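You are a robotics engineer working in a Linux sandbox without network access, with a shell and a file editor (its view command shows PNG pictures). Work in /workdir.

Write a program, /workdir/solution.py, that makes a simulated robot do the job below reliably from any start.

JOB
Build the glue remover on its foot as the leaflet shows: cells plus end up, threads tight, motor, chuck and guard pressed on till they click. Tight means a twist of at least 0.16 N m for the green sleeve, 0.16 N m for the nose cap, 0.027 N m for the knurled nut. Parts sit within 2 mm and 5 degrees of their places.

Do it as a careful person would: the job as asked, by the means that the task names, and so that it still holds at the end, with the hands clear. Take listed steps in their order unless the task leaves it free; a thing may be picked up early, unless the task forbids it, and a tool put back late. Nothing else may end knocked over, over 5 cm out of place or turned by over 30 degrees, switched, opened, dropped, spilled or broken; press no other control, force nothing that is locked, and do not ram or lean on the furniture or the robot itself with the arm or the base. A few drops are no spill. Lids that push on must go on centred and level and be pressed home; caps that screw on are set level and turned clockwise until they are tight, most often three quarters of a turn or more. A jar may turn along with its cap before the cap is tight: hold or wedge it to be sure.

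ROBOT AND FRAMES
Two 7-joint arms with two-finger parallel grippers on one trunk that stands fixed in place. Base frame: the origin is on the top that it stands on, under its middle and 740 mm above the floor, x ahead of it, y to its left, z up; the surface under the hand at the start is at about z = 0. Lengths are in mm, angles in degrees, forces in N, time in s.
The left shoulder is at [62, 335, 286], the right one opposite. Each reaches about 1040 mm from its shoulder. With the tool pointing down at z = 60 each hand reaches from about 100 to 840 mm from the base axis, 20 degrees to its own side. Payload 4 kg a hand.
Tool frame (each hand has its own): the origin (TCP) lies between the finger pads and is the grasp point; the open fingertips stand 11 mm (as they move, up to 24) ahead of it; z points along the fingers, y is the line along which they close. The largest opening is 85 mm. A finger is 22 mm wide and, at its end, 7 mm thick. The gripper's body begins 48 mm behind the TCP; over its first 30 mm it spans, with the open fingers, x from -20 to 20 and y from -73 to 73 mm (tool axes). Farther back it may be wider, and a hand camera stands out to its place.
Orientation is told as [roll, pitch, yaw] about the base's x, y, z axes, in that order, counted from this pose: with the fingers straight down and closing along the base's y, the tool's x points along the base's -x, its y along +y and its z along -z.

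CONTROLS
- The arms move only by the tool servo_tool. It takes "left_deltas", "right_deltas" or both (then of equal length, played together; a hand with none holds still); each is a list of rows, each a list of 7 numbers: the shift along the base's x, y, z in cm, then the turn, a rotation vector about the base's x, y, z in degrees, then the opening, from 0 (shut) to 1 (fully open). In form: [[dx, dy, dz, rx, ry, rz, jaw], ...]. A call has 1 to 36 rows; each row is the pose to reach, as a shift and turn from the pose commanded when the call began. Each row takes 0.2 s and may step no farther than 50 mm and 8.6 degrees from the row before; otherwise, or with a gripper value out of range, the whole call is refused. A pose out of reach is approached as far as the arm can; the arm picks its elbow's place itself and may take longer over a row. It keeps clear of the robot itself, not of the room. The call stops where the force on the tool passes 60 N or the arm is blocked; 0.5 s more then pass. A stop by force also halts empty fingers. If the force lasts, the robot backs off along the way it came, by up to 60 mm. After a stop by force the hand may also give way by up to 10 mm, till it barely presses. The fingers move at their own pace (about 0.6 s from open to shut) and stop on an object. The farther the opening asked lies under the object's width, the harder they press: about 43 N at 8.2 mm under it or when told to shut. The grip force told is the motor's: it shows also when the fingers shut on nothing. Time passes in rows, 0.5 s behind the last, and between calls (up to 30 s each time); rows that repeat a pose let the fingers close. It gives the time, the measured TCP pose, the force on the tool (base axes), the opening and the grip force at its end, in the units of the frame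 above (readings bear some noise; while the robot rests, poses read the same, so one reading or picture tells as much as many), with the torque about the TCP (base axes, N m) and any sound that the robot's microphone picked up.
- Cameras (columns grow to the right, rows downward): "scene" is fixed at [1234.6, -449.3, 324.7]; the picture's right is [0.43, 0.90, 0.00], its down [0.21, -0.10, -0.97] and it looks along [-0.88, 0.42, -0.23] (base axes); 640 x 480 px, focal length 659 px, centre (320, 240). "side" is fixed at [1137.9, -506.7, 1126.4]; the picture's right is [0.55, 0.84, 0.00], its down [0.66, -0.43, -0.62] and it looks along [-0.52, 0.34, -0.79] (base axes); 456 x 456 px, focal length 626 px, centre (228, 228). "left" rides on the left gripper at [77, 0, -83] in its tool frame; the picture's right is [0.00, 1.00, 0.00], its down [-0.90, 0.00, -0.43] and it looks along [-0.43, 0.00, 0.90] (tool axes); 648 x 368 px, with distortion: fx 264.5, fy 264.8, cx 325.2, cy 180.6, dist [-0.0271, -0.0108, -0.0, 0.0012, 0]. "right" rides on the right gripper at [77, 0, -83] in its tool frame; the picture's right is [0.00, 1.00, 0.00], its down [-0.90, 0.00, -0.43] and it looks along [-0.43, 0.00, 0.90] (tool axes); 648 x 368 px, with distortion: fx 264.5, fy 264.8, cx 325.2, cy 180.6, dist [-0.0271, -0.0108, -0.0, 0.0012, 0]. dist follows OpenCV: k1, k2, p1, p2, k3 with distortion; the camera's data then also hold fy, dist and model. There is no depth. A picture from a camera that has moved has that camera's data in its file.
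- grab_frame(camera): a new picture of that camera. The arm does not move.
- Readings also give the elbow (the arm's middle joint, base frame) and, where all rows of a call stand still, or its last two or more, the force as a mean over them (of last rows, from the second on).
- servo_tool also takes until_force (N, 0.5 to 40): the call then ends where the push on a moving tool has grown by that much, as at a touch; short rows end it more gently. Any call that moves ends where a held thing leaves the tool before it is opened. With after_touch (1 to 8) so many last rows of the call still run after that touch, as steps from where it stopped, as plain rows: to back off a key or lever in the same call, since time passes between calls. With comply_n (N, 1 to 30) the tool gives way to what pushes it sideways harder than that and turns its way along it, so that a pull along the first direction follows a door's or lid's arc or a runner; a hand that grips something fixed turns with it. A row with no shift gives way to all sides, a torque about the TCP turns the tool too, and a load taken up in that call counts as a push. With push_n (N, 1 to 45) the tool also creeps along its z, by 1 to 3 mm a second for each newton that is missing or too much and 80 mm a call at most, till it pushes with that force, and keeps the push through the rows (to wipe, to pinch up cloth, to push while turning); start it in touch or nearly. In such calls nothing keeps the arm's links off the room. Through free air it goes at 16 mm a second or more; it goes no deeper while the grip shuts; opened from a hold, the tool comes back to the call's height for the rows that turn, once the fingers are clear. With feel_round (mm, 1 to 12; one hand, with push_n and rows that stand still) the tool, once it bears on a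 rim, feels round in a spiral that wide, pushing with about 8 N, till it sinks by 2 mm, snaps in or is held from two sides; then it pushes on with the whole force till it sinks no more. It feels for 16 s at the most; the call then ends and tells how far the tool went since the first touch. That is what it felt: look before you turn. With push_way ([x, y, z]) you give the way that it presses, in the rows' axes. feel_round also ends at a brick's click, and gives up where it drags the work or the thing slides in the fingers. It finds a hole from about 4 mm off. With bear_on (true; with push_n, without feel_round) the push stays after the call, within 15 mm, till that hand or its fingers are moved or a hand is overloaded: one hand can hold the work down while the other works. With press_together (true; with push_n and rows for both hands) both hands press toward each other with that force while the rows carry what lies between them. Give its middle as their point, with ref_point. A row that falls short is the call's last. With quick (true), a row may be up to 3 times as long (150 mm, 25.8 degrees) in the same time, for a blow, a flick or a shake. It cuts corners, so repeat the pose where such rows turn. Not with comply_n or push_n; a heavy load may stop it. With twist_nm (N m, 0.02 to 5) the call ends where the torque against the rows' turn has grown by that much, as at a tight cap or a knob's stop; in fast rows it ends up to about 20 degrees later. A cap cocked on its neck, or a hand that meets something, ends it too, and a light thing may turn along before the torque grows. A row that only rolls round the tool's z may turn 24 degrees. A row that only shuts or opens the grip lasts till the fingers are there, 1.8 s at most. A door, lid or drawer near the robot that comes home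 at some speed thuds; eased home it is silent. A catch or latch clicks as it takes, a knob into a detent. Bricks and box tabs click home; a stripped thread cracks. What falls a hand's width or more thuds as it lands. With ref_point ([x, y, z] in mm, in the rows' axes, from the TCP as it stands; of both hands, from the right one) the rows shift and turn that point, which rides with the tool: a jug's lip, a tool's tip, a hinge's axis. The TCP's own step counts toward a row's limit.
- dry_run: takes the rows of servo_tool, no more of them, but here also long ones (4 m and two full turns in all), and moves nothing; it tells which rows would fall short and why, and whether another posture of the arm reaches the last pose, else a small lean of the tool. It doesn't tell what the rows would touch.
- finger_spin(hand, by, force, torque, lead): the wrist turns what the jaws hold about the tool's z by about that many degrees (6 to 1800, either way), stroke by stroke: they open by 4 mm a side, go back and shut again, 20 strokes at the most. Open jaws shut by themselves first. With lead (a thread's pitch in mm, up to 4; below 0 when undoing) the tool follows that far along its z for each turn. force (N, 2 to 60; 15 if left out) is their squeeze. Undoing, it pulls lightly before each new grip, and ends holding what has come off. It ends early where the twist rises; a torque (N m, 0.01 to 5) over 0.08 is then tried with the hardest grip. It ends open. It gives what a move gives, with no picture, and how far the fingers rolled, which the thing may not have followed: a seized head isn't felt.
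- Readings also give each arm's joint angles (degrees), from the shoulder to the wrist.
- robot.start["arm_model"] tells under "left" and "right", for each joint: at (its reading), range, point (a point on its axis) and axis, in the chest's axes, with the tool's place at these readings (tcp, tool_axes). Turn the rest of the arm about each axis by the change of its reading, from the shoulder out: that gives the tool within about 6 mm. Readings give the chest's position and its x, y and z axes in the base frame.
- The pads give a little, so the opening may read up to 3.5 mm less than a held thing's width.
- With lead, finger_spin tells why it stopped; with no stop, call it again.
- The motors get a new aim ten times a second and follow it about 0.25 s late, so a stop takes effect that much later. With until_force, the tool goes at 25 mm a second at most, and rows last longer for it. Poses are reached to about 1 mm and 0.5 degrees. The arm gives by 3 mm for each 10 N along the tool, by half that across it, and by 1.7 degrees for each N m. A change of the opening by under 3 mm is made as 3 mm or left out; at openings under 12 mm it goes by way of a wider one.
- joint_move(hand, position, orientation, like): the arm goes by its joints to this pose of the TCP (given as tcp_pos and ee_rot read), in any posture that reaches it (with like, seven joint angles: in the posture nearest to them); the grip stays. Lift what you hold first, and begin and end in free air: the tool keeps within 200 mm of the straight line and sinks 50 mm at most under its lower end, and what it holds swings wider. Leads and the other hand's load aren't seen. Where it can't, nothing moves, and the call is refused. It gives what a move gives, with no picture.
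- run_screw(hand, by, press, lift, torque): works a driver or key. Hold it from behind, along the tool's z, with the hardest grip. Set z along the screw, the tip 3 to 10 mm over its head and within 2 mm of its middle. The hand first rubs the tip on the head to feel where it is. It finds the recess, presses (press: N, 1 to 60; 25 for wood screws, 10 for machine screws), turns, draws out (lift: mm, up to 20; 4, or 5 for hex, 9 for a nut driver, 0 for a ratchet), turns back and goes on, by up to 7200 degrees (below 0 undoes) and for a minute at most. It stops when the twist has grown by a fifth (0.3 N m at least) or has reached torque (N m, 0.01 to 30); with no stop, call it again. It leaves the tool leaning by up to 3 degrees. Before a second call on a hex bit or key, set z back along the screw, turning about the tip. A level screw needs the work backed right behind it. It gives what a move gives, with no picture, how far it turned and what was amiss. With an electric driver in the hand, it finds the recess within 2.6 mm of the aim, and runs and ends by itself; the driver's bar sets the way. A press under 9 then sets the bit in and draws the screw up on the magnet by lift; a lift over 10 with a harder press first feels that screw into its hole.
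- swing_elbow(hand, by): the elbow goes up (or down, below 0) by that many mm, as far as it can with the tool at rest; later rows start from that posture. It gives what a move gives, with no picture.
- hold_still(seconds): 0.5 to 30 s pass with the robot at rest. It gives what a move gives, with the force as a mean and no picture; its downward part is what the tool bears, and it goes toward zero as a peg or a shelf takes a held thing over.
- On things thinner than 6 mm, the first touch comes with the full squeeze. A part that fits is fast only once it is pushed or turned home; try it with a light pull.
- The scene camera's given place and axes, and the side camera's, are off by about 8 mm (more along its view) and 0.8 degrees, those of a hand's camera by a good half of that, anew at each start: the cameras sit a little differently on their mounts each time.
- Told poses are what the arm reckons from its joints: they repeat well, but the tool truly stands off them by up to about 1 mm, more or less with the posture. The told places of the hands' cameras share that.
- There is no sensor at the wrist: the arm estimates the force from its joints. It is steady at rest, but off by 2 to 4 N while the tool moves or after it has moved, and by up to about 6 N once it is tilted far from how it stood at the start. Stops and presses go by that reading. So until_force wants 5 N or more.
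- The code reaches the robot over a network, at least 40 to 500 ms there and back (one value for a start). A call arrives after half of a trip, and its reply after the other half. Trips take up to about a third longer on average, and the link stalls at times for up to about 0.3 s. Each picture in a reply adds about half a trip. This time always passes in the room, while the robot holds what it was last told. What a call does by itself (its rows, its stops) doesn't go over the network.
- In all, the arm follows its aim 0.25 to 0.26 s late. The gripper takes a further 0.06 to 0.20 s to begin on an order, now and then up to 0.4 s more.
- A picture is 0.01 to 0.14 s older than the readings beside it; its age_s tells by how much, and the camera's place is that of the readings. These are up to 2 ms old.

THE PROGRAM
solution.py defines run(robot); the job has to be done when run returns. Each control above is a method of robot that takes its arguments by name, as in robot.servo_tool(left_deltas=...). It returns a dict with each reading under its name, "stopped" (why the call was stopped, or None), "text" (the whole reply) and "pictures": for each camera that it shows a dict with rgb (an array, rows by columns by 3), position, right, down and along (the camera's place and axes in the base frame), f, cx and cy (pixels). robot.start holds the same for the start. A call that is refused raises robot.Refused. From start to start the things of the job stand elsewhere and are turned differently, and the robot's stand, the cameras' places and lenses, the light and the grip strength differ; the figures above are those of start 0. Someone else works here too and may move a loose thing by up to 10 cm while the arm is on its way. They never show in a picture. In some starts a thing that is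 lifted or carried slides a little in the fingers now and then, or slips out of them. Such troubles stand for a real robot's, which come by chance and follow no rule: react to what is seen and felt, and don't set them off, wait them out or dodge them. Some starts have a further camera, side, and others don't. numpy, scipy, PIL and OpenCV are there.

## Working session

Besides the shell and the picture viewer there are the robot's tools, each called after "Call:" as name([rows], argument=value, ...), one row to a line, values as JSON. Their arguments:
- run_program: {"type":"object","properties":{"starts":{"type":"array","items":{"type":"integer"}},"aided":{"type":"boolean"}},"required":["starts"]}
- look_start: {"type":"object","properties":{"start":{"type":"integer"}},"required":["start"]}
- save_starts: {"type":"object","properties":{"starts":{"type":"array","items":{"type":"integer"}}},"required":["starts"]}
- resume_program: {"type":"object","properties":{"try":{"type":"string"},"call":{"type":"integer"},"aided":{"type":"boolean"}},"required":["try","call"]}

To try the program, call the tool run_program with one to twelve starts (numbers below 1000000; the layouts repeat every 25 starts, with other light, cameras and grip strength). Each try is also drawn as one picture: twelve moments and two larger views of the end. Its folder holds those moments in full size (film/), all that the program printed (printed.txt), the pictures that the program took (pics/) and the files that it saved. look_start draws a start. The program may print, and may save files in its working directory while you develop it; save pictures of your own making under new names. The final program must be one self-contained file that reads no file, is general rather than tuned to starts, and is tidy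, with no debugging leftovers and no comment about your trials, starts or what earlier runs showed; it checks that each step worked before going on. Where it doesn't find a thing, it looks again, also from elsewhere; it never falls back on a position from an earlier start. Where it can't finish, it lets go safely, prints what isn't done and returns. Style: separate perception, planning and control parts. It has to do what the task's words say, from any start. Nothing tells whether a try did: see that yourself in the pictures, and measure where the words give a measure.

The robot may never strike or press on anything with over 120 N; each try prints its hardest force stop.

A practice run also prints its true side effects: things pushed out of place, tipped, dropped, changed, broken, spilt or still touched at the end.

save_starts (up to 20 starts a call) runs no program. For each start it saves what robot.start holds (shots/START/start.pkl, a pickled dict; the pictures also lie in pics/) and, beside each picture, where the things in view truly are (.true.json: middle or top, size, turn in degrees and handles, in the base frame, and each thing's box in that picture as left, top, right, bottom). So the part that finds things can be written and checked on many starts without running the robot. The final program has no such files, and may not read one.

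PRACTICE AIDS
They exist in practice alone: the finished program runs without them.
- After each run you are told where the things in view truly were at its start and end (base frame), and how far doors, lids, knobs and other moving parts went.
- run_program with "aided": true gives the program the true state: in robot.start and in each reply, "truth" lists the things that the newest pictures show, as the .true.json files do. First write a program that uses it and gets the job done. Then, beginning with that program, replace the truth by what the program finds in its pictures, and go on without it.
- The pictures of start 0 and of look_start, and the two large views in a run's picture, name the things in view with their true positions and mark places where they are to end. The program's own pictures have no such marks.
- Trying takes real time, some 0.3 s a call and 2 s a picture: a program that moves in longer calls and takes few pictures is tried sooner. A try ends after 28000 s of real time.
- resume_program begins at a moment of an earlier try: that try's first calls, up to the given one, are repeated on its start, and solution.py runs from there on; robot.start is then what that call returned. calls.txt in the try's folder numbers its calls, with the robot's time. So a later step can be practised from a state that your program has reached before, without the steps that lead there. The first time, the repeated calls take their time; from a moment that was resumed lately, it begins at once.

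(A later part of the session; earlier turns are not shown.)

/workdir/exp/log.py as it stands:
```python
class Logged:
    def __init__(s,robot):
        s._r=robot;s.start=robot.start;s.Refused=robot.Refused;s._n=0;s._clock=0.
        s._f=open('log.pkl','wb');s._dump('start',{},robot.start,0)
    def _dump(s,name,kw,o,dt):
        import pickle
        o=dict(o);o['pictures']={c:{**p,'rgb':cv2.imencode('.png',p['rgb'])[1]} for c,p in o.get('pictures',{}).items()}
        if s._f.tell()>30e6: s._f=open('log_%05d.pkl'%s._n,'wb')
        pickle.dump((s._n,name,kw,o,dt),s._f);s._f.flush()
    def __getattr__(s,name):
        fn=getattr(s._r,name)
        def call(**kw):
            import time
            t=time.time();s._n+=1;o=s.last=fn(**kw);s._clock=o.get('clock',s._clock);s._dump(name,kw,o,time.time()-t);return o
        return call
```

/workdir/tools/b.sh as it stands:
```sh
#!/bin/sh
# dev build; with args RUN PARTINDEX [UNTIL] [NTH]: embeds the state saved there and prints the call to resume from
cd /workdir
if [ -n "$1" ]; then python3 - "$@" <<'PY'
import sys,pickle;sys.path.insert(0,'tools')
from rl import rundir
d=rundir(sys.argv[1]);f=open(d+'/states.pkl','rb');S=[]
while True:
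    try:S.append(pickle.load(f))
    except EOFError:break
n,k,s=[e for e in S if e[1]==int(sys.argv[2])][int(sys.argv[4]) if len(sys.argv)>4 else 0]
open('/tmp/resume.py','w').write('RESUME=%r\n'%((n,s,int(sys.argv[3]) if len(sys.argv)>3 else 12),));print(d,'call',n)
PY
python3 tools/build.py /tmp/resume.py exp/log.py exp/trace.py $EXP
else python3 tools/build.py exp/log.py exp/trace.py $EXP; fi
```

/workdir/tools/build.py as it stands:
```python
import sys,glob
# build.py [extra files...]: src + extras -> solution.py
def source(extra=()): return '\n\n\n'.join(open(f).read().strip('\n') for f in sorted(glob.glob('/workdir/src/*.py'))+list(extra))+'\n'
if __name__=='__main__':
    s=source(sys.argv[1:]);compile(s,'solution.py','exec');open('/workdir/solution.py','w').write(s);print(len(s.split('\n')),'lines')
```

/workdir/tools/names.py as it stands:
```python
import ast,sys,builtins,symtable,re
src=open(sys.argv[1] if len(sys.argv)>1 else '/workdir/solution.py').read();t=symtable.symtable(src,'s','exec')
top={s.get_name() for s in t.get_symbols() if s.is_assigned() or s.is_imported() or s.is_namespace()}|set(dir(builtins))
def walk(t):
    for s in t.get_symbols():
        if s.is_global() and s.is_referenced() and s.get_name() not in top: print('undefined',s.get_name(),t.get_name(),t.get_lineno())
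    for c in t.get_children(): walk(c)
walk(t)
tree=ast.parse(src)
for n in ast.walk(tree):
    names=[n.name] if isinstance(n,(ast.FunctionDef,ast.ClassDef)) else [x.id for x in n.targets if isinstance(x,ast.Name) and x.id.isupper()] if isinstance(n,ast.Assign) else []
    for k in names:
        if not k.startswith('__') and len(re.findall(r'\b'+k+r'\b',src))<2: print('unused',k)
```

```bash
cd /workdir && cat src/25_parts.py src/60_planning.py src/62_grasps.py
```

```text
# ======================================================================================
# The things of the job: colours, sizes and how they fit together
# ======================================================================================

# Each colour is a mix of rows: mean and spread of its tint (see tints_of) from the mat's, and share.
TINTS = {
    "mat": [(0, 0, -.05, .025, .025, .22, .9), (0, -.01, -.65, .035, .035, .3, .1)],
    "table": [(.38, -.61, .23, .025, .04, .22, .9), (.39, -.62, -.4, .035, .05, .3, .1)],
    "block": [(.42, -.51, .1, .04, .06, .22, .85), (.43, -.5, -.7, .04, .07, .3, .15)],
    "white": [(.2, -.24, .5, .035, .06, .25, .85), (.17, -.21, -.2, .04, .06, .3, .15)],
    "metal": [(.17, -.18, .25, .04, .04, .42, .75), (.08, -.08, -.4, .05, .05, .3, .15), (.3, -.36, -.2, .07, .12, .35, .1)],
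    "black": [(.18, -.19, -1.0, .04, .05, .4, .68), (.06, -.04, -1.6, .07, .07, .45, .22), (.34, -.47, -1.4, .07, .16, .5, .1)],
    "purple": [(.36, .31, -.58, .13, .12, .33, .41), (.42, .54, -.83, .07, .07, .26, .4), (.25, .03, .03, .08, .1, .28, .19)],
    "pine": [(.02, -.33, -.11, .09, .1, .42, .3), (-.34, -.46, -.66, .13, .06, .24, .4), (-.13, -.37, -.4, .09, .05, .23, .3)],
    "green": [(-.76, -.92, -.5, .09, .07, .27, .6), (-.53, -.76, -.46, .17, .13, .45, .3), (-1.1, -1.1, -1.5, .17, .14, .42, .1)],
    "orange": [(.83, -.82, -.42, .05, .1, .35, .46), (.9, -1.03, -.7, .05, .13, .3, .28), (.71, -.55, -.22, .06, .1, .36, .26)],
    "brass": [(.4, -1.01, -.37, .05, .11, .33, .48), (.32, -.72, -.26, .06, .15, .56, .4), (.49, -1.3, -.9, .06, .21, .33, .12)]}
GROUND = ("mat", "table", "block")
COLOURS = ["any", *TINTS]

MAT_TOP, PLATE_TOP, BLOCK_TOP = 0.3, 13.3, 16.0
SCREWS = np.array([[x, y, PLATE_TOP + 0.4] for x in (-45.25, 45.25) for y in (-28.15, 28.15)])
POCKET_OFFSET, PIN_OFFSET = 9.7, 13.0

FOOT = Shape(
    [Slab((110, 76, PLATE_TOP), Pose(Z * PLATE_TOP / 2), "metal"),
     Lathe([(0, 13.3, "any"), (23, 13.3, "black"), (23, 21, "black"), (20.2, 21, "black"),
            (20.2, 29.2, "black"), (0, 29.2, "black")])],
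    [(*screw, 1.55, 3.0) for screw in SCREWS] + [(side * POCKET_OFFSET, 0, 29.3, 9.3, 0.5) for side in (-1, 1)], 3.0)
CELL = Shape(
    [Lathe([(0, 0, "purple"), (8.85, 0, "purple"), (8.85, 33.9, "purple"), (7.0, 33.9, "white"), (3.45, 33.9, "metal"),
            (3.45, 35, "metal"), (0, 35, "metal")])], spacing=1.6)
BRIDGE = Shape(
    [disc(19.7, 0, 8, "white")] + [disc(1.2, 8, 16, "brass", (0, side * PIN_OFFSET)) for side in (-1, 1)]
    + [Slab((28, 5, 0.2), Pose(Z * 8.1), "brass")],
    under_marks=[(side * POCKET_OFFSET, 0, 0, 9.2, 0.7) for side in (-1, 1)])
BOARD = Shape(
    [disc(19.5, 0, 1.6, "pine")] + [disc(3.0, 1.6, 4.2, "metal", (side * 9, 0)) for side in (-1, 1)],
    [(0, side * PIN_OFFSET, 1.6, r, 1.5) for side in (-1, 1) for r in (1.63, 3.46)],
    under_marks=[(0, side * PIN_OFFSET, 0, 1.63, 3.0) for side in (-1, 1)])
CUP = Shape(
    [Lathe([(0, 4, "orange"), (16.2, 4, "orange"), (16.2, 0, "orange"), (19.4, 0, "orange"), (19.4, 14.9, "orange"),
            (14.9, 15, "orange"), (14.35, 14.2, "orange"), (14.35, 7.1, "orange"), (0, 7.1, "orange")])],
    [(0, side * PIN_OFFSET, 7.1, 1.6, 2.5) for side in (-1, 1)],
    under_marks=[(0, side * PIN_OFFSET, 4, 1.6, 2.5) for side in (-1, 1)])
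MOTOR = Shape(
    [Lathe([(0, 0, "black"), (13.5, 0, "black"), (13.85, 3.6, "metal"), (13.85, 37.4, "metal"), (5, 38, "metal"),
            (5, 40.8, "metal"), (1.4, 40.8, "metal"), (1.4, 56.7, "metal"), (0, 56.7, "metal")])])
SLEEVE = Shape(
    [Lathe([(21, 0, "green"), (23.05, 0, "green"), (23.05, 72, "green"), (21.8, 72, "green"), (21.7, 78, "green"),
            (20.3, 78, "green")])], spacing=3.0)
CAP = Shape(
    [Lathe([(22, 0, "black"), (24, 0, "black"), (24, 11.6, "black"), (7.4, 16.3, "black"), (7.4, 18.8, "black"),
            (5.35, 18.8, "black"), (5.35, 13, "black"), (22, 8, "black")])])
CHUCK = Shape(
    [Lathe([(1.5, 0, "brass"), (5.75, 0, "brass"), (5.75, 16, "brass"), (3.8, 16, "brass"), (3.8, 22, "brass"),
            (2.9, 24, "brass"), (1.6, 24, "brass")])], spacing=1.2)
ROD = Shape([disc(1.5, 0, 50, "metal")], spacing=1.5)
NUT = Shape(
    [Lathe([(4.2, 0, "metal"), (7.05, 0, "metal"), (7.05, 8.9, "metal"), (4.5, 11.9, "metal"), (1.6, 11.9, "black"),
            (1.6, 8, "black"), (4.2, 7, "black")])], spacing=1.0)
GUARD = Shape(
    [Lathe([(7.3, 0, "white"), (10.7, 0, "white"), (10.2, 9.8, "white"), (10.2, 67.1, "white"), (8.5, 70.1, "white"),
            (0, 70.1, "white"), (0, 68, "black"), (7.3, 68, "black")])])
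BLOCK = Shape([Slab((220, 56, BLOCK_TOP), Pose(Z * BLOCK_TOP / 2), "block")], spacing=5.0)
PEDESTAL = Shape([disc(11, BLOCK_TOP, 25, "block", (-75, 0))], spacing=4.0)
LEAFLET = Shape([Slab((420, 305, 1), Pose([0, -22, 132.5], turn(X * 60.3)), "white")], spacing=8.0)
LEAFLET_STAND = Shape([Slab((420, 190, 2), Pose([0, 2, 1]), "any")], spacing=12.0)
POST = Shape([disc(56, 0, 280, "any")], spacing=12.0)

# The table top in the frame of the foot, which is bolted to it. Walls stand behind it and to its left.
TABLE_LOW, TABLE_HIGH = np.array([-700.0, -370.0]), np.array([700.0, 480.0])

# Heights of a part's bottom on its way home: it may first touch at entry, has found its way when it
# is under caught, can be let go at lodged, and ends at seat.
Heights = namedtuple("Heights", "entry caught lodged seat")
# Fingertips this far apart press on the part at this height.
Click = namedtuple("Click", "height opening")
# The thread's pitch, the squeeze and the torque (N m) to turn it with, and the fingertips' height on the part.
# Tightening takes the loose stack under the part along by its play, an angle.
Thread = namedtuple("Thread", "pitch squeeze torque tips play", defaults=(0.0,))


# A part's slope is the angle between its axis and the vertical.
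UP, SIDE, DOWN = 0, 90, 180


def slope_of(pose):
    return angle_between(pose.axis, Z)


def lies(pose):
    return abs(pose.axis[2]) < 0.7


class Part:
    """A part of the kit. The pads may hold it within band, a range of heights, but not within spared;
    in a tight spot also by its neck (heights and radius), and by its knobs (their width) when it is too
    thin to be taken off a top. It is centred on its host, or else stands offset along the foot's x, and
    may have to be threaded over a guide first. rests are the slopes at which it stays on a level top, a
    keyed part has to be turned like its host, and stand is its place on the parts block."""

    def __init__(self, name, shape, colours, band, heights, host=None, offset=0.0, fastening=None, spared=None,
                 neck=None, knobs=None, rests=(UP, SIDE, DOWN), keyed=False, stand=None, guide=None):
        self.name, self.shape, self.colours, self.band, self.spared = name, shape, colours, band, spared
        self.heights, self.host, self.offset, self.fastening = Heights(*heights), host, offset, fastening
        self.neck, self.knobs, self.rests, self.keyed, self.stand, self.guide = neck, knobs, rests, keyed, stand, guide
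        self.radius, self.height = float(shape.solids[0].rz[:, 0].max()), float(shape.solids[0].rz[:, 1].max())
        self.centre = float(np.average(shape.points[:, 2], weights=shape.areas))
        self.flat, self.slender = self.height < self.radius, self.radius < 3
        self.plain = Shape(shape.solids[:1]) if keyed else shape
        under_skin = shape.points - 1.2 * shape.normals
        self.flesh = under_skin[shape.contains(under_skin)]
        self.rims = np.vstack([solid.rz + [abs(solid.at[0]), 0] for solid in shape.solids if isinstance(solid, Lathe)])

    def lift(self, slope):
        """How high the part's origin is when it touches a top at this slope."""
        return float((self.rims @ [np.sin(np.radians(slope)), -np.cos(np.radians(slope))]).max())

    def resting(self, slope, p=(0, 0, 0), yaw=0.0):
        """The pose with the part's middle over p, on a top at p's height."""
        R = turn(Z * yaw) @ turn(Y * slope)
        return Pose(np.array(p, float) + Z * self.lift(slope) - (R @ self.shape.middle) * [1, 1, 0], R)

    def rest_of(self, pose):
        """The resting slope that is nearest to a pose."""
        return min(self.rests, key=lambda rest: abs(rest - slope_of(pose)))

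    def leans(self, pose):
        return abs(self.rest_of(pose) - slope_of(pose)) > 4

    def reversed(self, pose):
        """The part end for end, at the same place."""
        return pose.turned(turn(pose.R[:, 1] * 180), pose(Z * self.centre))


# The parts in the order of the leaflet's steps.
PARTS = [
    Part("first cell", CELL, ("purple",), (13, 33), (30, 22, 18, 18), offset=-POCKET_OFFSET),
    Part("second cell", CELL, ("purple",), (13, 33), (42, 22, 18, 18), offset=POCKET_OFFSET),
    Part("contact bridge", BRIDGE, ("white",), (1, 8), (53, 50.5, 49, 49), rests=(UP, SIDE, 157), keyed=True),
    Part("round board", BOARD, ("pine",), (-2, 1.6), (65, 61.5, 60.5, 57), "contact bridge", knobs=24.0,
         rests=(UP, DOWN), keyed=True, stand=(-75, 0, 25)),
    Part("motor cup", CUP, ("orange",), (2, 15), (63, 59.8, 58.6, 58.6), "contact bridge", keyed=True),
    Part("motor", MOTOR, ("metal", "black"), (10, 37), (74, 70, 67, 66), "motor cup", fastening=Click(37.6, 14.0),
         rests=(UP, SIDE)),
    Part("green sleeve", SLEEVE, ("green",), (4, 72), (76, 30, 27, 22), fastening=Thread(1.7, 20, 0.35, 64.0),
         spared=(54, 63)),
    Part("nose cap", CAP, ("black",), (2, 11.5), (102, 99.8, 98.5, 94), fastening=Thread(1.5, 20, 0.35, 2.0)),
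    Part("brass chuck", CHUCK, ("brass",), (1, 16), (124, 119, 115, 114), "motor", fastening=Click(24.0, 0.0),
         neck=(17, 22, 3.8), rests=(UP, SIDE)),
    Part("steel rod", ROD, ("streak",), (17, 50), (139, 133, 124, 124), "brass chuck", rests=(UP, SIDE), stand=(85, 0, 3)),
    Part("knurled nut", NUT, ("metal",), (1, 9), (175, 134.5, 132, 130), "brass chuck",
         fastening=Thread(0.7, 10, 0.05, 1.5, 8.0), guide="steel rod"),
    Part("rod guard", GUARD, ("white",), (11, 67), (175, 112.2, 111, 110), "knurled nut", fastening=Click(70.1, 0.0))]
NAMED = {part.name: part for part in PARTS}
# ======================================================================================
# Planning: where to look from
# ======================================================================================

def viewpoints(camera, target, distance):
    """Tool poses that point the camera at the target, and the camera's direction at each."""
    poses, directions = [], []
    for slant, azimuth in itertools.product((0, 25.5, 42, 58), range(0, 360, 30)):
        R = turn(Z * azimuth) @ turn(-Y * slant) @ np.array([Y, X, -Z]).T
        poses.append(Pose(target - R[:, 2] * distance, R) @ camera.inv())
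        directions.append(R[:, 2])
    return poses, np.array(directions)


def travel(q, other):
    """A cost for the way between postures."""
    change = np.abs(q - other)
    return change.max(-1) / 400 + change.sum(-1) / 1000


def rated_postures(obstacles, q_now, poses, costs):
    """Free postures for the poses, as (cost, posture)."""
    index, q = obstacles.chain.postures(poses)
    if not len(index):
        return []
    gap = obstacles.arm_gap(q)
    cost = costs[index] + obstacles.chain.awkwardness(q) + travel(q, q_now) + np.maximum(0, 25 - gap) / 30
    return list(zip(cost[gap > 6], q[gap > 6]))


def parking_posture(chain, walls):
    """A posture high above the arm's own base."""
    options = np.array([[swivel, -12, 0, 66, 0, 108, 90] for swivel in (0, -10, 10, -20, 20)], float)
    gaps = Obstacles(chain, walls, np.zeros((0, 4)), []).arm_gap(options)
    return options[np.minimum(gaps, 45).argmax()]


def balls_of(chain, q):
    return np.vstack([np.c_[chain.balls(q)[0], chain.radii], chain.base])
# ======================================================================================
# Planning: how to hold a part and where to take it
# ======================================================================================

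# The tool's pose in the part's frame, the part's width between the pads, and a cost. by_touch tells
# that the fingertips have to rest on something before they shut, and rolls, if given, the only turns
# about the part's axis at which the hold works. A skewed hold needs the fingers farther open by slack.
Hold = namedtuple("Hold", "pose width cost by_touch rolls slack", defaults=(False, None, 0.0))
# One carry. above and over are the postures from which the hand goes straight down, at either end,
# and opening gives the fingers' opening at either end.
Carry = namedtuple("Carry", "cost side grasp width by_touch opening above goal over")
# An arm that could do a move: what it has to avoid, its present posture and what choosing it costs.
Worker = namedtuple("Worker", "side obstacles posture extra")

TILTS = (0, 18, 35, 45, 56, 66, 78, 90, 105, 114, 124, 135, 145, 162, 180)
STEEPEST_LEAN = 56
SEAT = None
PAD_BOXES, FINGER_BOXES = [0, 4], [0, 1, 4, 5]


def holds_at(part, tilt, flip, slopes, underfoot, by_neck=False):
    """The best holds from the part's +x side, at one tilt to its axis, that keep the hand off the top
    that it rests on at these slopes. underfoot is the free height under the part at either end."""
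    low, high, radius = part.neck if by_neck else (max(part.band[0], 0) if SEAT in slopes else 0.5, part.band[1], part.radius)
    R, width, spared = turn(Y * tilt) @ TOOL_DOWN @ turn(Z * flip), 2 * radius, (0, low) if by_neck else part.spared
    boxes, tip = hand_boxes(width, width + 12), fingertip(width)
    by_touch = underfoot[0] + part.lift(slopes[0]) + part.lift(180 - slopes[0]) < 5
    ends = np.outer([min(low, part.band[0]), high], R[2])
    across, along = (a.ravel() for a in np.meshgrid(np.arange(round(ends[:, 0].min()) - 11, ends[:, 0].max() + 11),
                                                    np.arange(ends[:, 2].min(), ends[:, 2].max() + 20, 0.4) - tip))
    places = across[:, None] * R[:, 0] + along[:, None] * R[:, 2]
    room = np.full(len(places), 6.0)
    for slope, free in zip(slopes, (underfoot[0] + by_touch, underfoot[1])):
        normal, level, used = (Z, part.band[0], boxes[PAD_BOXES]) if slope is SEAT \
            else (turn(Y * slope)[:, 2], 1.0 - part.lift(slope) - free, boxes)
        room = np.minimum(room, places @ normal + (box_corners(used) @ R.T @ normal).min() - level)
    across, along, places, room = (a[room >= 0] for a in (across, along, places, room))

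    def inside_pad(start, end, length):
        z = np.arange(start + 0.25, end, 0.5)
        sideways, depth = z * R[2, 0] - across[:, None], tip - (z * R[2, 2] - along[:, None])
        return np.minimum(11 - np.abs(sideways), np.minimum(depth, length - depth)), sideways, depth

    margin, sideways, depth = inside_pad(low, high, 26)
    firm = (margin / min(2.5, 0.7 * part.radius)).clip(0, 1)
    length = firm.sum(1) * 0.5
    share = firm / (2 * length[:, None] + 1e-6)
    costs = 2.5 * (1 - np.minimum(length / min(high - low, 14), 1)) + 0.03 * np.abs((share * sideways).sum(1)) \
        + 0.02 * np.abs((share * depth).sum(1) - 8) + 0.03 * (6 - room)
    usable = length > (0.6 if by_touch else 0.33) * min(high - low, 12)
    if spared:
        usable &= inside_pad(*spared, 90)[0].max(1) < -0.5
    if not usable.any():
        return []
    first, last = across[usable].min(), across[usable].max()
    holds, bins = [], np.digitize(across, np.linspace(first + 0.5, last - 0.5, 6) if last > first + 1 else [last])
    for k in set(bins[usable]):
        best = np.argmin(costs + 100 * ~(usable & (bins == k)))
        pose = Pose(places[best], R)
        if box_gap(np.delete(boxes, FINGER_BOXES, 0), pose.local(part.shape.points)) > 0:
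            holds.append(Hold(pose, width, costs[best] + 0.8 * by_neck, by_touch))
    return holds


def end_holds(part):
    """Holds by both ends, for a lying part that has no room beside it or lies crosswise far away."""
    length, holds = part.shape.high[2], []
    for lean, flip, offset in itertools.product((0, -20, 20, -40, 40), (0, 180), (0, -4, 4, -7, 7)):
        R = turn(Z * lean) @ np.array([-Y, Z, -X]).T @ turn(Z * flip)
        lowest = (offset * R[0, 0] - 11 * abs(R[0, 0]) + part.radius - 1.0) / -R[0, 2]
        if lowest > 2.5 and length < 72:
            pose = Pose(Z * length / 2 + R @ [offset, 0, min(lowest, 9.0) - fingertip(length)], R)
            holds.append(Hold(pose, length, 2.0 + abs(offset) / 8 + abs(lean) / 45 + max(0, 5 - lowest) / 3))
    return holds


def corner_holds(part):
    """Holds for a slender part that lies on a top. The fingertips would ride over it, but the pads'
    corners reach lower when the hand leans along it."""
    holds, width = [], 2 * part.radius
    for (lean, cost), way, flip in itertools.product(((28, 1.0), (40, 1.3), (52, 1.8), (17, 2.4)), (-1, 1), (0, 180)):
        R = turn(Y * (SIDE + way * lean)) @ TOOL_DOWN @ turn(Z * flip)
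        corner = R @ [-11 * np.sign(R[0, 0]), 0, fingertip(width)]
        holds.append(Hold(Pose([-part.radius, 0, part.centre] - corner, R), width, cost, True))
    return holds


def skewed(part, hold, angle):
    """A hold of a lying part, turned about the vertical. The fingers turn the part into line as they shut."""
    return hold._replace(pose=hold.pose.turned(turn(X * angle), Z * part.centre), cost=hold.cost + 2.0,
                         slack=part.height * abs(np.sin(np.radians(angle))))


def holds_for(part, slopes, underfoot):
    """Holds that take a part from resting at one slope to resting at another, or to its seat; best first."""
    start, goal = slopes
    if part.knobs and start < 40 and underfoot[0] < 3:
        pose = Pose(Z * (part.height + fingertip(part.knobs)), TOOL_DOWN)
        return [Hold(pose, part.knobs, 1.0, True, (90, 270))] * (not goal)
    if part.slender and start == SIDE and underfoot[0] < 3:
        return corner_holds(part) * (goal == SIDE)
    lying = abs(start - SIDE) < 10 and goal == SIDE
    holds = end_holds(part) if lying and not part.flat else []
    for tilt, flip in itertools.product(TILTS, (0, 180)):
        leans = [abs(tilt - start), tilt / 2 if goal is SEAT else abs(tilt - goal)]
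        if max(leans) <= STEEPEST_LEAN and not (flip and tilt % 180 == 0):
            extra = tilt / 70 + 1.2 * (flip > 0) if goal is SEAT else sum(leans) / 90
            for by_neck in (False, True)[:1 + (part.neck is not None and lying)]:
                holds += [hold._replace(cost=hold.cost + extra)
                          for hold in holds_at(part, tilt, flip, slopes, underfoot, by_neck)]
    if lying and not part.flat and part.height < 25:
        holds += [skewed(part, hold, angle) for hold in holds if hold.pose.axis[0] < -0.999 for angle in (-15, 15)]
    return sorted(holds, key=lambda hold: hold.cost)


def approaches(obstacles, poses, least_lift, load=None, elbow_room=40.0):
    """Ways to come straight down to these tool poses, as (index of the pose, raised posture, cost)."""
    chain, (p, R) = obstacles.chain, stacked(poses)
    index, q = chain.postures(poses)
    found = [(index[:0], q[:0], np.zeros(0))]
    costs = chain.awkwardness(q) if len(q) else None
    for lift in (0, least_lift / 2, least_lift, least_lift + 50, least_lift + 110):
        if not len(q):
            break
        q, reached = chain.solve(p[index] + Z * lift, R[index], q, 4)
        gap = obstacles.arm_gap(q, with_hand=False)
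        costs = costs + np.maximum(0, elbow_room - gap) / 70
        alive = reached & (chain.slack(q) > 3) & (gap > 8)
        clear = alive & (obstacles.arm_gap(q, load=load) > 12) if lift >= least_lift else alive & False
        found.append((index[clear], q[clear], costs[clear]))
        index, q, costs = (a[alive & ~clear] for a in (index, q, costs))
    return [np.concatenate([f[k] for f in found]) for k in range(3)]


def room_to_open(obstacles, tool, hold, leeway=0.6):
    """A cost for how tight a hold is at this tool pose, and the opening at which the hand fits; None if it doesn't."""
    options, width, lifts = [], hold.width, (2.5 * hold.by_touch, 8, 20, 45)
    for side_gap, cost in ((7.0, 0.0), (4.0, 0.3), (2.0, 1.0)):
        opening = min(width + hold.slack + 2 * side_gap, 85.0)
        gap = obstacles.hand_gap([tool.shifted(Z * lift) for lift in lifts], hand_boxes(width, opening))
        if gap > leeway:
            options.append((cost + max(0, 4 - gap) / 2.5, opening))
        if gap > 4:
            break
    return min(options, default=None)


def upper_side(pose):
    """The turn about a part's axis that brings its x to its upper side."""
    return heading(pose.R[2]) if abs(pose.axis[2]) < 0.99 else 0.0


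def plan_carry(scene, part, start, goal, slope, workers, leeway):
    """The best carry of a part to a goal pose at this slope, or to its SEAT, where it may be turned
    about the vertical. The hand takes it with some leeway to other things. None if there is no carry."""
    things, best = workers[0].obstacles, None
    slopes = (slope_of(start) if part.leans(start) else part.rest_of(start), slope)
    underfoot = [scene.underfoot(part, pose) for pose in (start, goal)]
    yaws = np.arange(0, 360, 15 if part.keyed else 180 if part.slender and slope == SIDE else 30)
    drop = scene.tower_top(part) + 25 - part.heights.lodged if slope is SEAT else 60
    for hold in holds_for(part, slopes, underfoot):
        if best is not None and best.cost < hold.cost + 1.6:
            break
        rolls = np.array(hold.rolls or upper_side(start) + (yaws if abs(start.axis[2]) > 0.85 else yaws[:1]))
        grasps = [upright((0, 0, 0), roll) @ hold.pose for roll in rolls]
        picks = [(k, room) for k, grasp in enumerate(grasps) if (room := room_to_open(things, start @ grasp, hold, leeway))]
        if not picks:
            continue
        rest = goal @ upright((0, 0, 0), upper_side(goal))
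        goals = [rest.turned(turn(Z * yaw), rest(Z * part.height / 2)) for yaw in yaws]
        places = [(k, room) for k, pose in enumerate(goals) if (room := room_to_open(things, pose @ hold.pose, hold))]
        load = np.r_[hold.pose.local(part.shape.middle), part.shape.reach]
        for side, obstacles, q_now, extra in workers if places else ():
            if best is not None and best.cost < hold.cost + extra + 1.0:
                continue
            i, above, pick_costs = approaches(obstacles, [start @ grasps[k] for k, _ in picks], 60, load)
            if not len(i):
                continue
            j, over, place_costs = approaches(obstacles, [goals[k] @ hold.pose for k, _ in places], drop, load)
            if not len(j):
                continue
            (pick, pick_room), (place, place_room) = (map(np.array, zip(*found)) for found in (picks, places))
            costs = (pick_costs + pick_room[i, 0] + travel(above, q_now) / 2)[:, None] + place_costs \
                + place_room[j, 0] + travel(above[:, None], over) + hold.cost + extra
            if part.keyed and slope is SEAT:
                costs[(rolls[pick[i], None] - yaws[place[j]]) % 180 != 0] = np.inf
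            a, b = np.unravel_index(costs.argmin(), costs.shape)
            if costs[a, b] < (best.cost if best else 50):
                roll = upright((0, 0, 0), -rolls[pick[i[a]]])
                best = Carry(costs[a, b], side, grasps[pick[i[a]]], hold.width, hold.by_touch,
                             (pick_room[i[a], 1], place_room[j[b], 1]), above[a], goals[place[j[b]]] @ roll, over[b])
    return best


def plan_stand(poses, lift, workers, elbow_room):
    """The best way down to one of these tool poses, as (side, index of the pose, raised posture), or None."""
    options = []
    for side, obstacles, q_now, extra in workers:
        index, raised, costs = approaches(obstacles, poses, lift, elbow_room=elbow_room)
        costs = costs + travel(raised, q_now) / 2 + np.abs(raised[:, 6]) / 250 + extra
        options += [(costs[k], side, index[k], raised[k]) for k in np.argsort(costs)[:1]]
    return min(options, key=lambda option: option[0])[1:] if options else None


def free_spots(scene, obstacles, count=2):
    """Roomy places on the table that an arm reaches easily, best first."""
    spots = plan_grid(scene.foot, (-450, -250), (450, 170))[::10, ::10].reshape(-1, 3) * [1, 1, 0] + Z * MAT_TOP
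    fixed = np.vstack([obstacles.points, Obstacles.MAST[:2, :3], [pose.p for _, pose in scene.posts]])
    room = cKDTree(fixed[:, :2]).query(spots[:, :2])[0]
    costs = np.maximum(0, 130 - room) / 40 + np.abs(norm((spots - obstacles.chain.shoulder)[:, :2]) - 470) / 150 \
        + norm(spots - scene.foot.p) / 500 + np.maximum(0, -100 - scene.foot.local(spots)[:, 1]) / 200 \
        + 100 * (room < 60) + 100 * (spots[:, 0] < 180)
    chosen = []
    for _ in range(count):
        if costs.min() < 50:
            chosen.append(spots[costs.argmin()])
            costs += 100 * (norm(spots - chosen[-1]) < 130)
    return chosen


def plan_to_seat(scene, part, start, workers, leeway):
    return plan_carry(scene, part, start, scene.seat(part, part.heights.lodged), SEAT, workers, leeway)


def plan_to_ledge(scene, part, workers, leeway):
    """The best carry that lays a slender part on the parts block, with one end sticking out where the
    fingers can get round it; or None."""
    options = []
    for x, side in itertools.product((-45, 10, 60), (-1, 1)):
        ledge = scene.block @ part.resting(SIDE, (x, side * (BLOCK.high[1] - 6.5), BLOCK_TOP), side * 90)
        if workers[0].obstacles.tree.query(ledge(Z * (part.height - 4)))[0] > 13 \
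                and (onward := plan_to_seat(scene, part, ledge, workers, 3.0)) \
                and (carry := plan_carry(scene, part, scene.loose[part], ledge, SIDE, workers, leeway)):
            options.append((carry.cost + onward.cost, carry))
    return min(options, key=lambda option: option[0])[1] if options else None


def plan_set_down(scene, part, workers, leeway, on_end=False):
    """The best carry of a part to a free spot, if asked on either end; or None. A flat part is turned
    as far upright as one carry can, and then stays on its rim or tips over the right way."""
    start = scene.loose[part]
    if part.slender and scene.block is not None and (carry := plan_to_ledge(scene, part, workers, leeway)):
        return carry
    if on_end:
        slopes = [UP, DOWN, SIDE]
    elif part.flat:
        slopes = [UP, 68, 80] + [SIDE] * (SIDE in part.rests) + [part.rest_of(start)]
    else:
        slopes = [SIDE] if part.slender else [UP, SIDE] if slope_of(start) < 45 else [SIDE, UP]
    for slope, fall in itertools.product(slopes, (0, 4)):
        carries = [plan_carry(scene, part, start, part.resting(slope, spot + Z * fall), slope, [worker], leeway)
                   for worker in workers for spot in free_spots(scene, worker.obstacles)]
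        if any(carries):
            return min(filter(None, carries), key=lambda carry: carry.cost)
    return None


def plan_toward_seat(scene, part, workers, leeway, patient):
    """The next carry of a part: to its seat, or first to a handier spot if that is needed or, when
    patient, clearly easier. Gives the carry and whether it ends at the seat."""
    start, direct = scene.loose[part], None
    if (part.slender or not part.leans(start)) and not scene.on_tower(part, start) and (slope_of(start) < 45 or not part.flat):
        direct = plan_to_seat(scene, part, start, workers, leeway)
    if direct and (direct.cost < 5.5 or not patient):
        return direct, True
    detour = plan_set_down(scene, part, workers, leeway)
    if direct and (detour is None or direct.cost < detour.cost + 1.5):
        return direct, True
    return detour, False


def plan_block_slide(scene, part, workers, slid):
    """A short slide of the parts block, away from a part at its side, which together with earlier slides
    leaves it near its place. Gives the slide, and the ways to grip it with their openings; or None."""
    block, things = scene.block, workers[0].obstacles

    def gaps(points, slide):
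        return norm(np.maximum(np.abs(block.shifted(slide).local(points)[:, :2]) - BLOCK.high[:2], 0))

    own, others = scene.loose[part](part.shape.points), things.points[things.points[:, 2] < BLOCK_TOP]
    own, others = own[own[:, 2] < own[:, 2].min() + 8], others[gaps(others, 0 * Z) > 0.5]
    slides = [slide for slide in 20 * turns_about(Z, np.arange(0, 360, 15))[:, :, 0] if norm(slid + slide) < 41]
    slide = max(slides, key=lambda slide: gaps(own, slide).min() + 4 * min(gaps(others, slide).min(), 4))
    if gaps(own, 0 * Z).min() > 18 or gaps(own, slide).min() < gaps(own, 0 * Z).min() + 6 or own[:, 2].min() > 8:
        return None
    hold = Hold(Pose(Z * (5 + fingertip(2 * BLOCK.high[1])), TOOL_DOWN), 2 * BLOCK.high[1] + 6, 0.0)
    tools = [block @ upright(X * x, yaw) @ hold.pose for x in range(-96, 97, 24) for yaw in (0, 180)]
    grips = [(tool, room[1]) for tool in tools if (room := room_to_open(things, tool, hold))
             and cKDTree(own).query(tool(Z * 20))[0] > 45]
    return (slide, grips) if grips else None
```

```bash
cd /workdir && tools/b.sh && python3 tools/names.py; rm -rf keep/src_run61; cp -r src keep/src_run61; df -h /workdir | tail -1; du -sh runs
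```

```text
3004 lines
undefined RESUMES run 2989
undefined experiment lambda 2999
/dev/vda        252G  9.4G   72G  12% /
7.9G	runs
```

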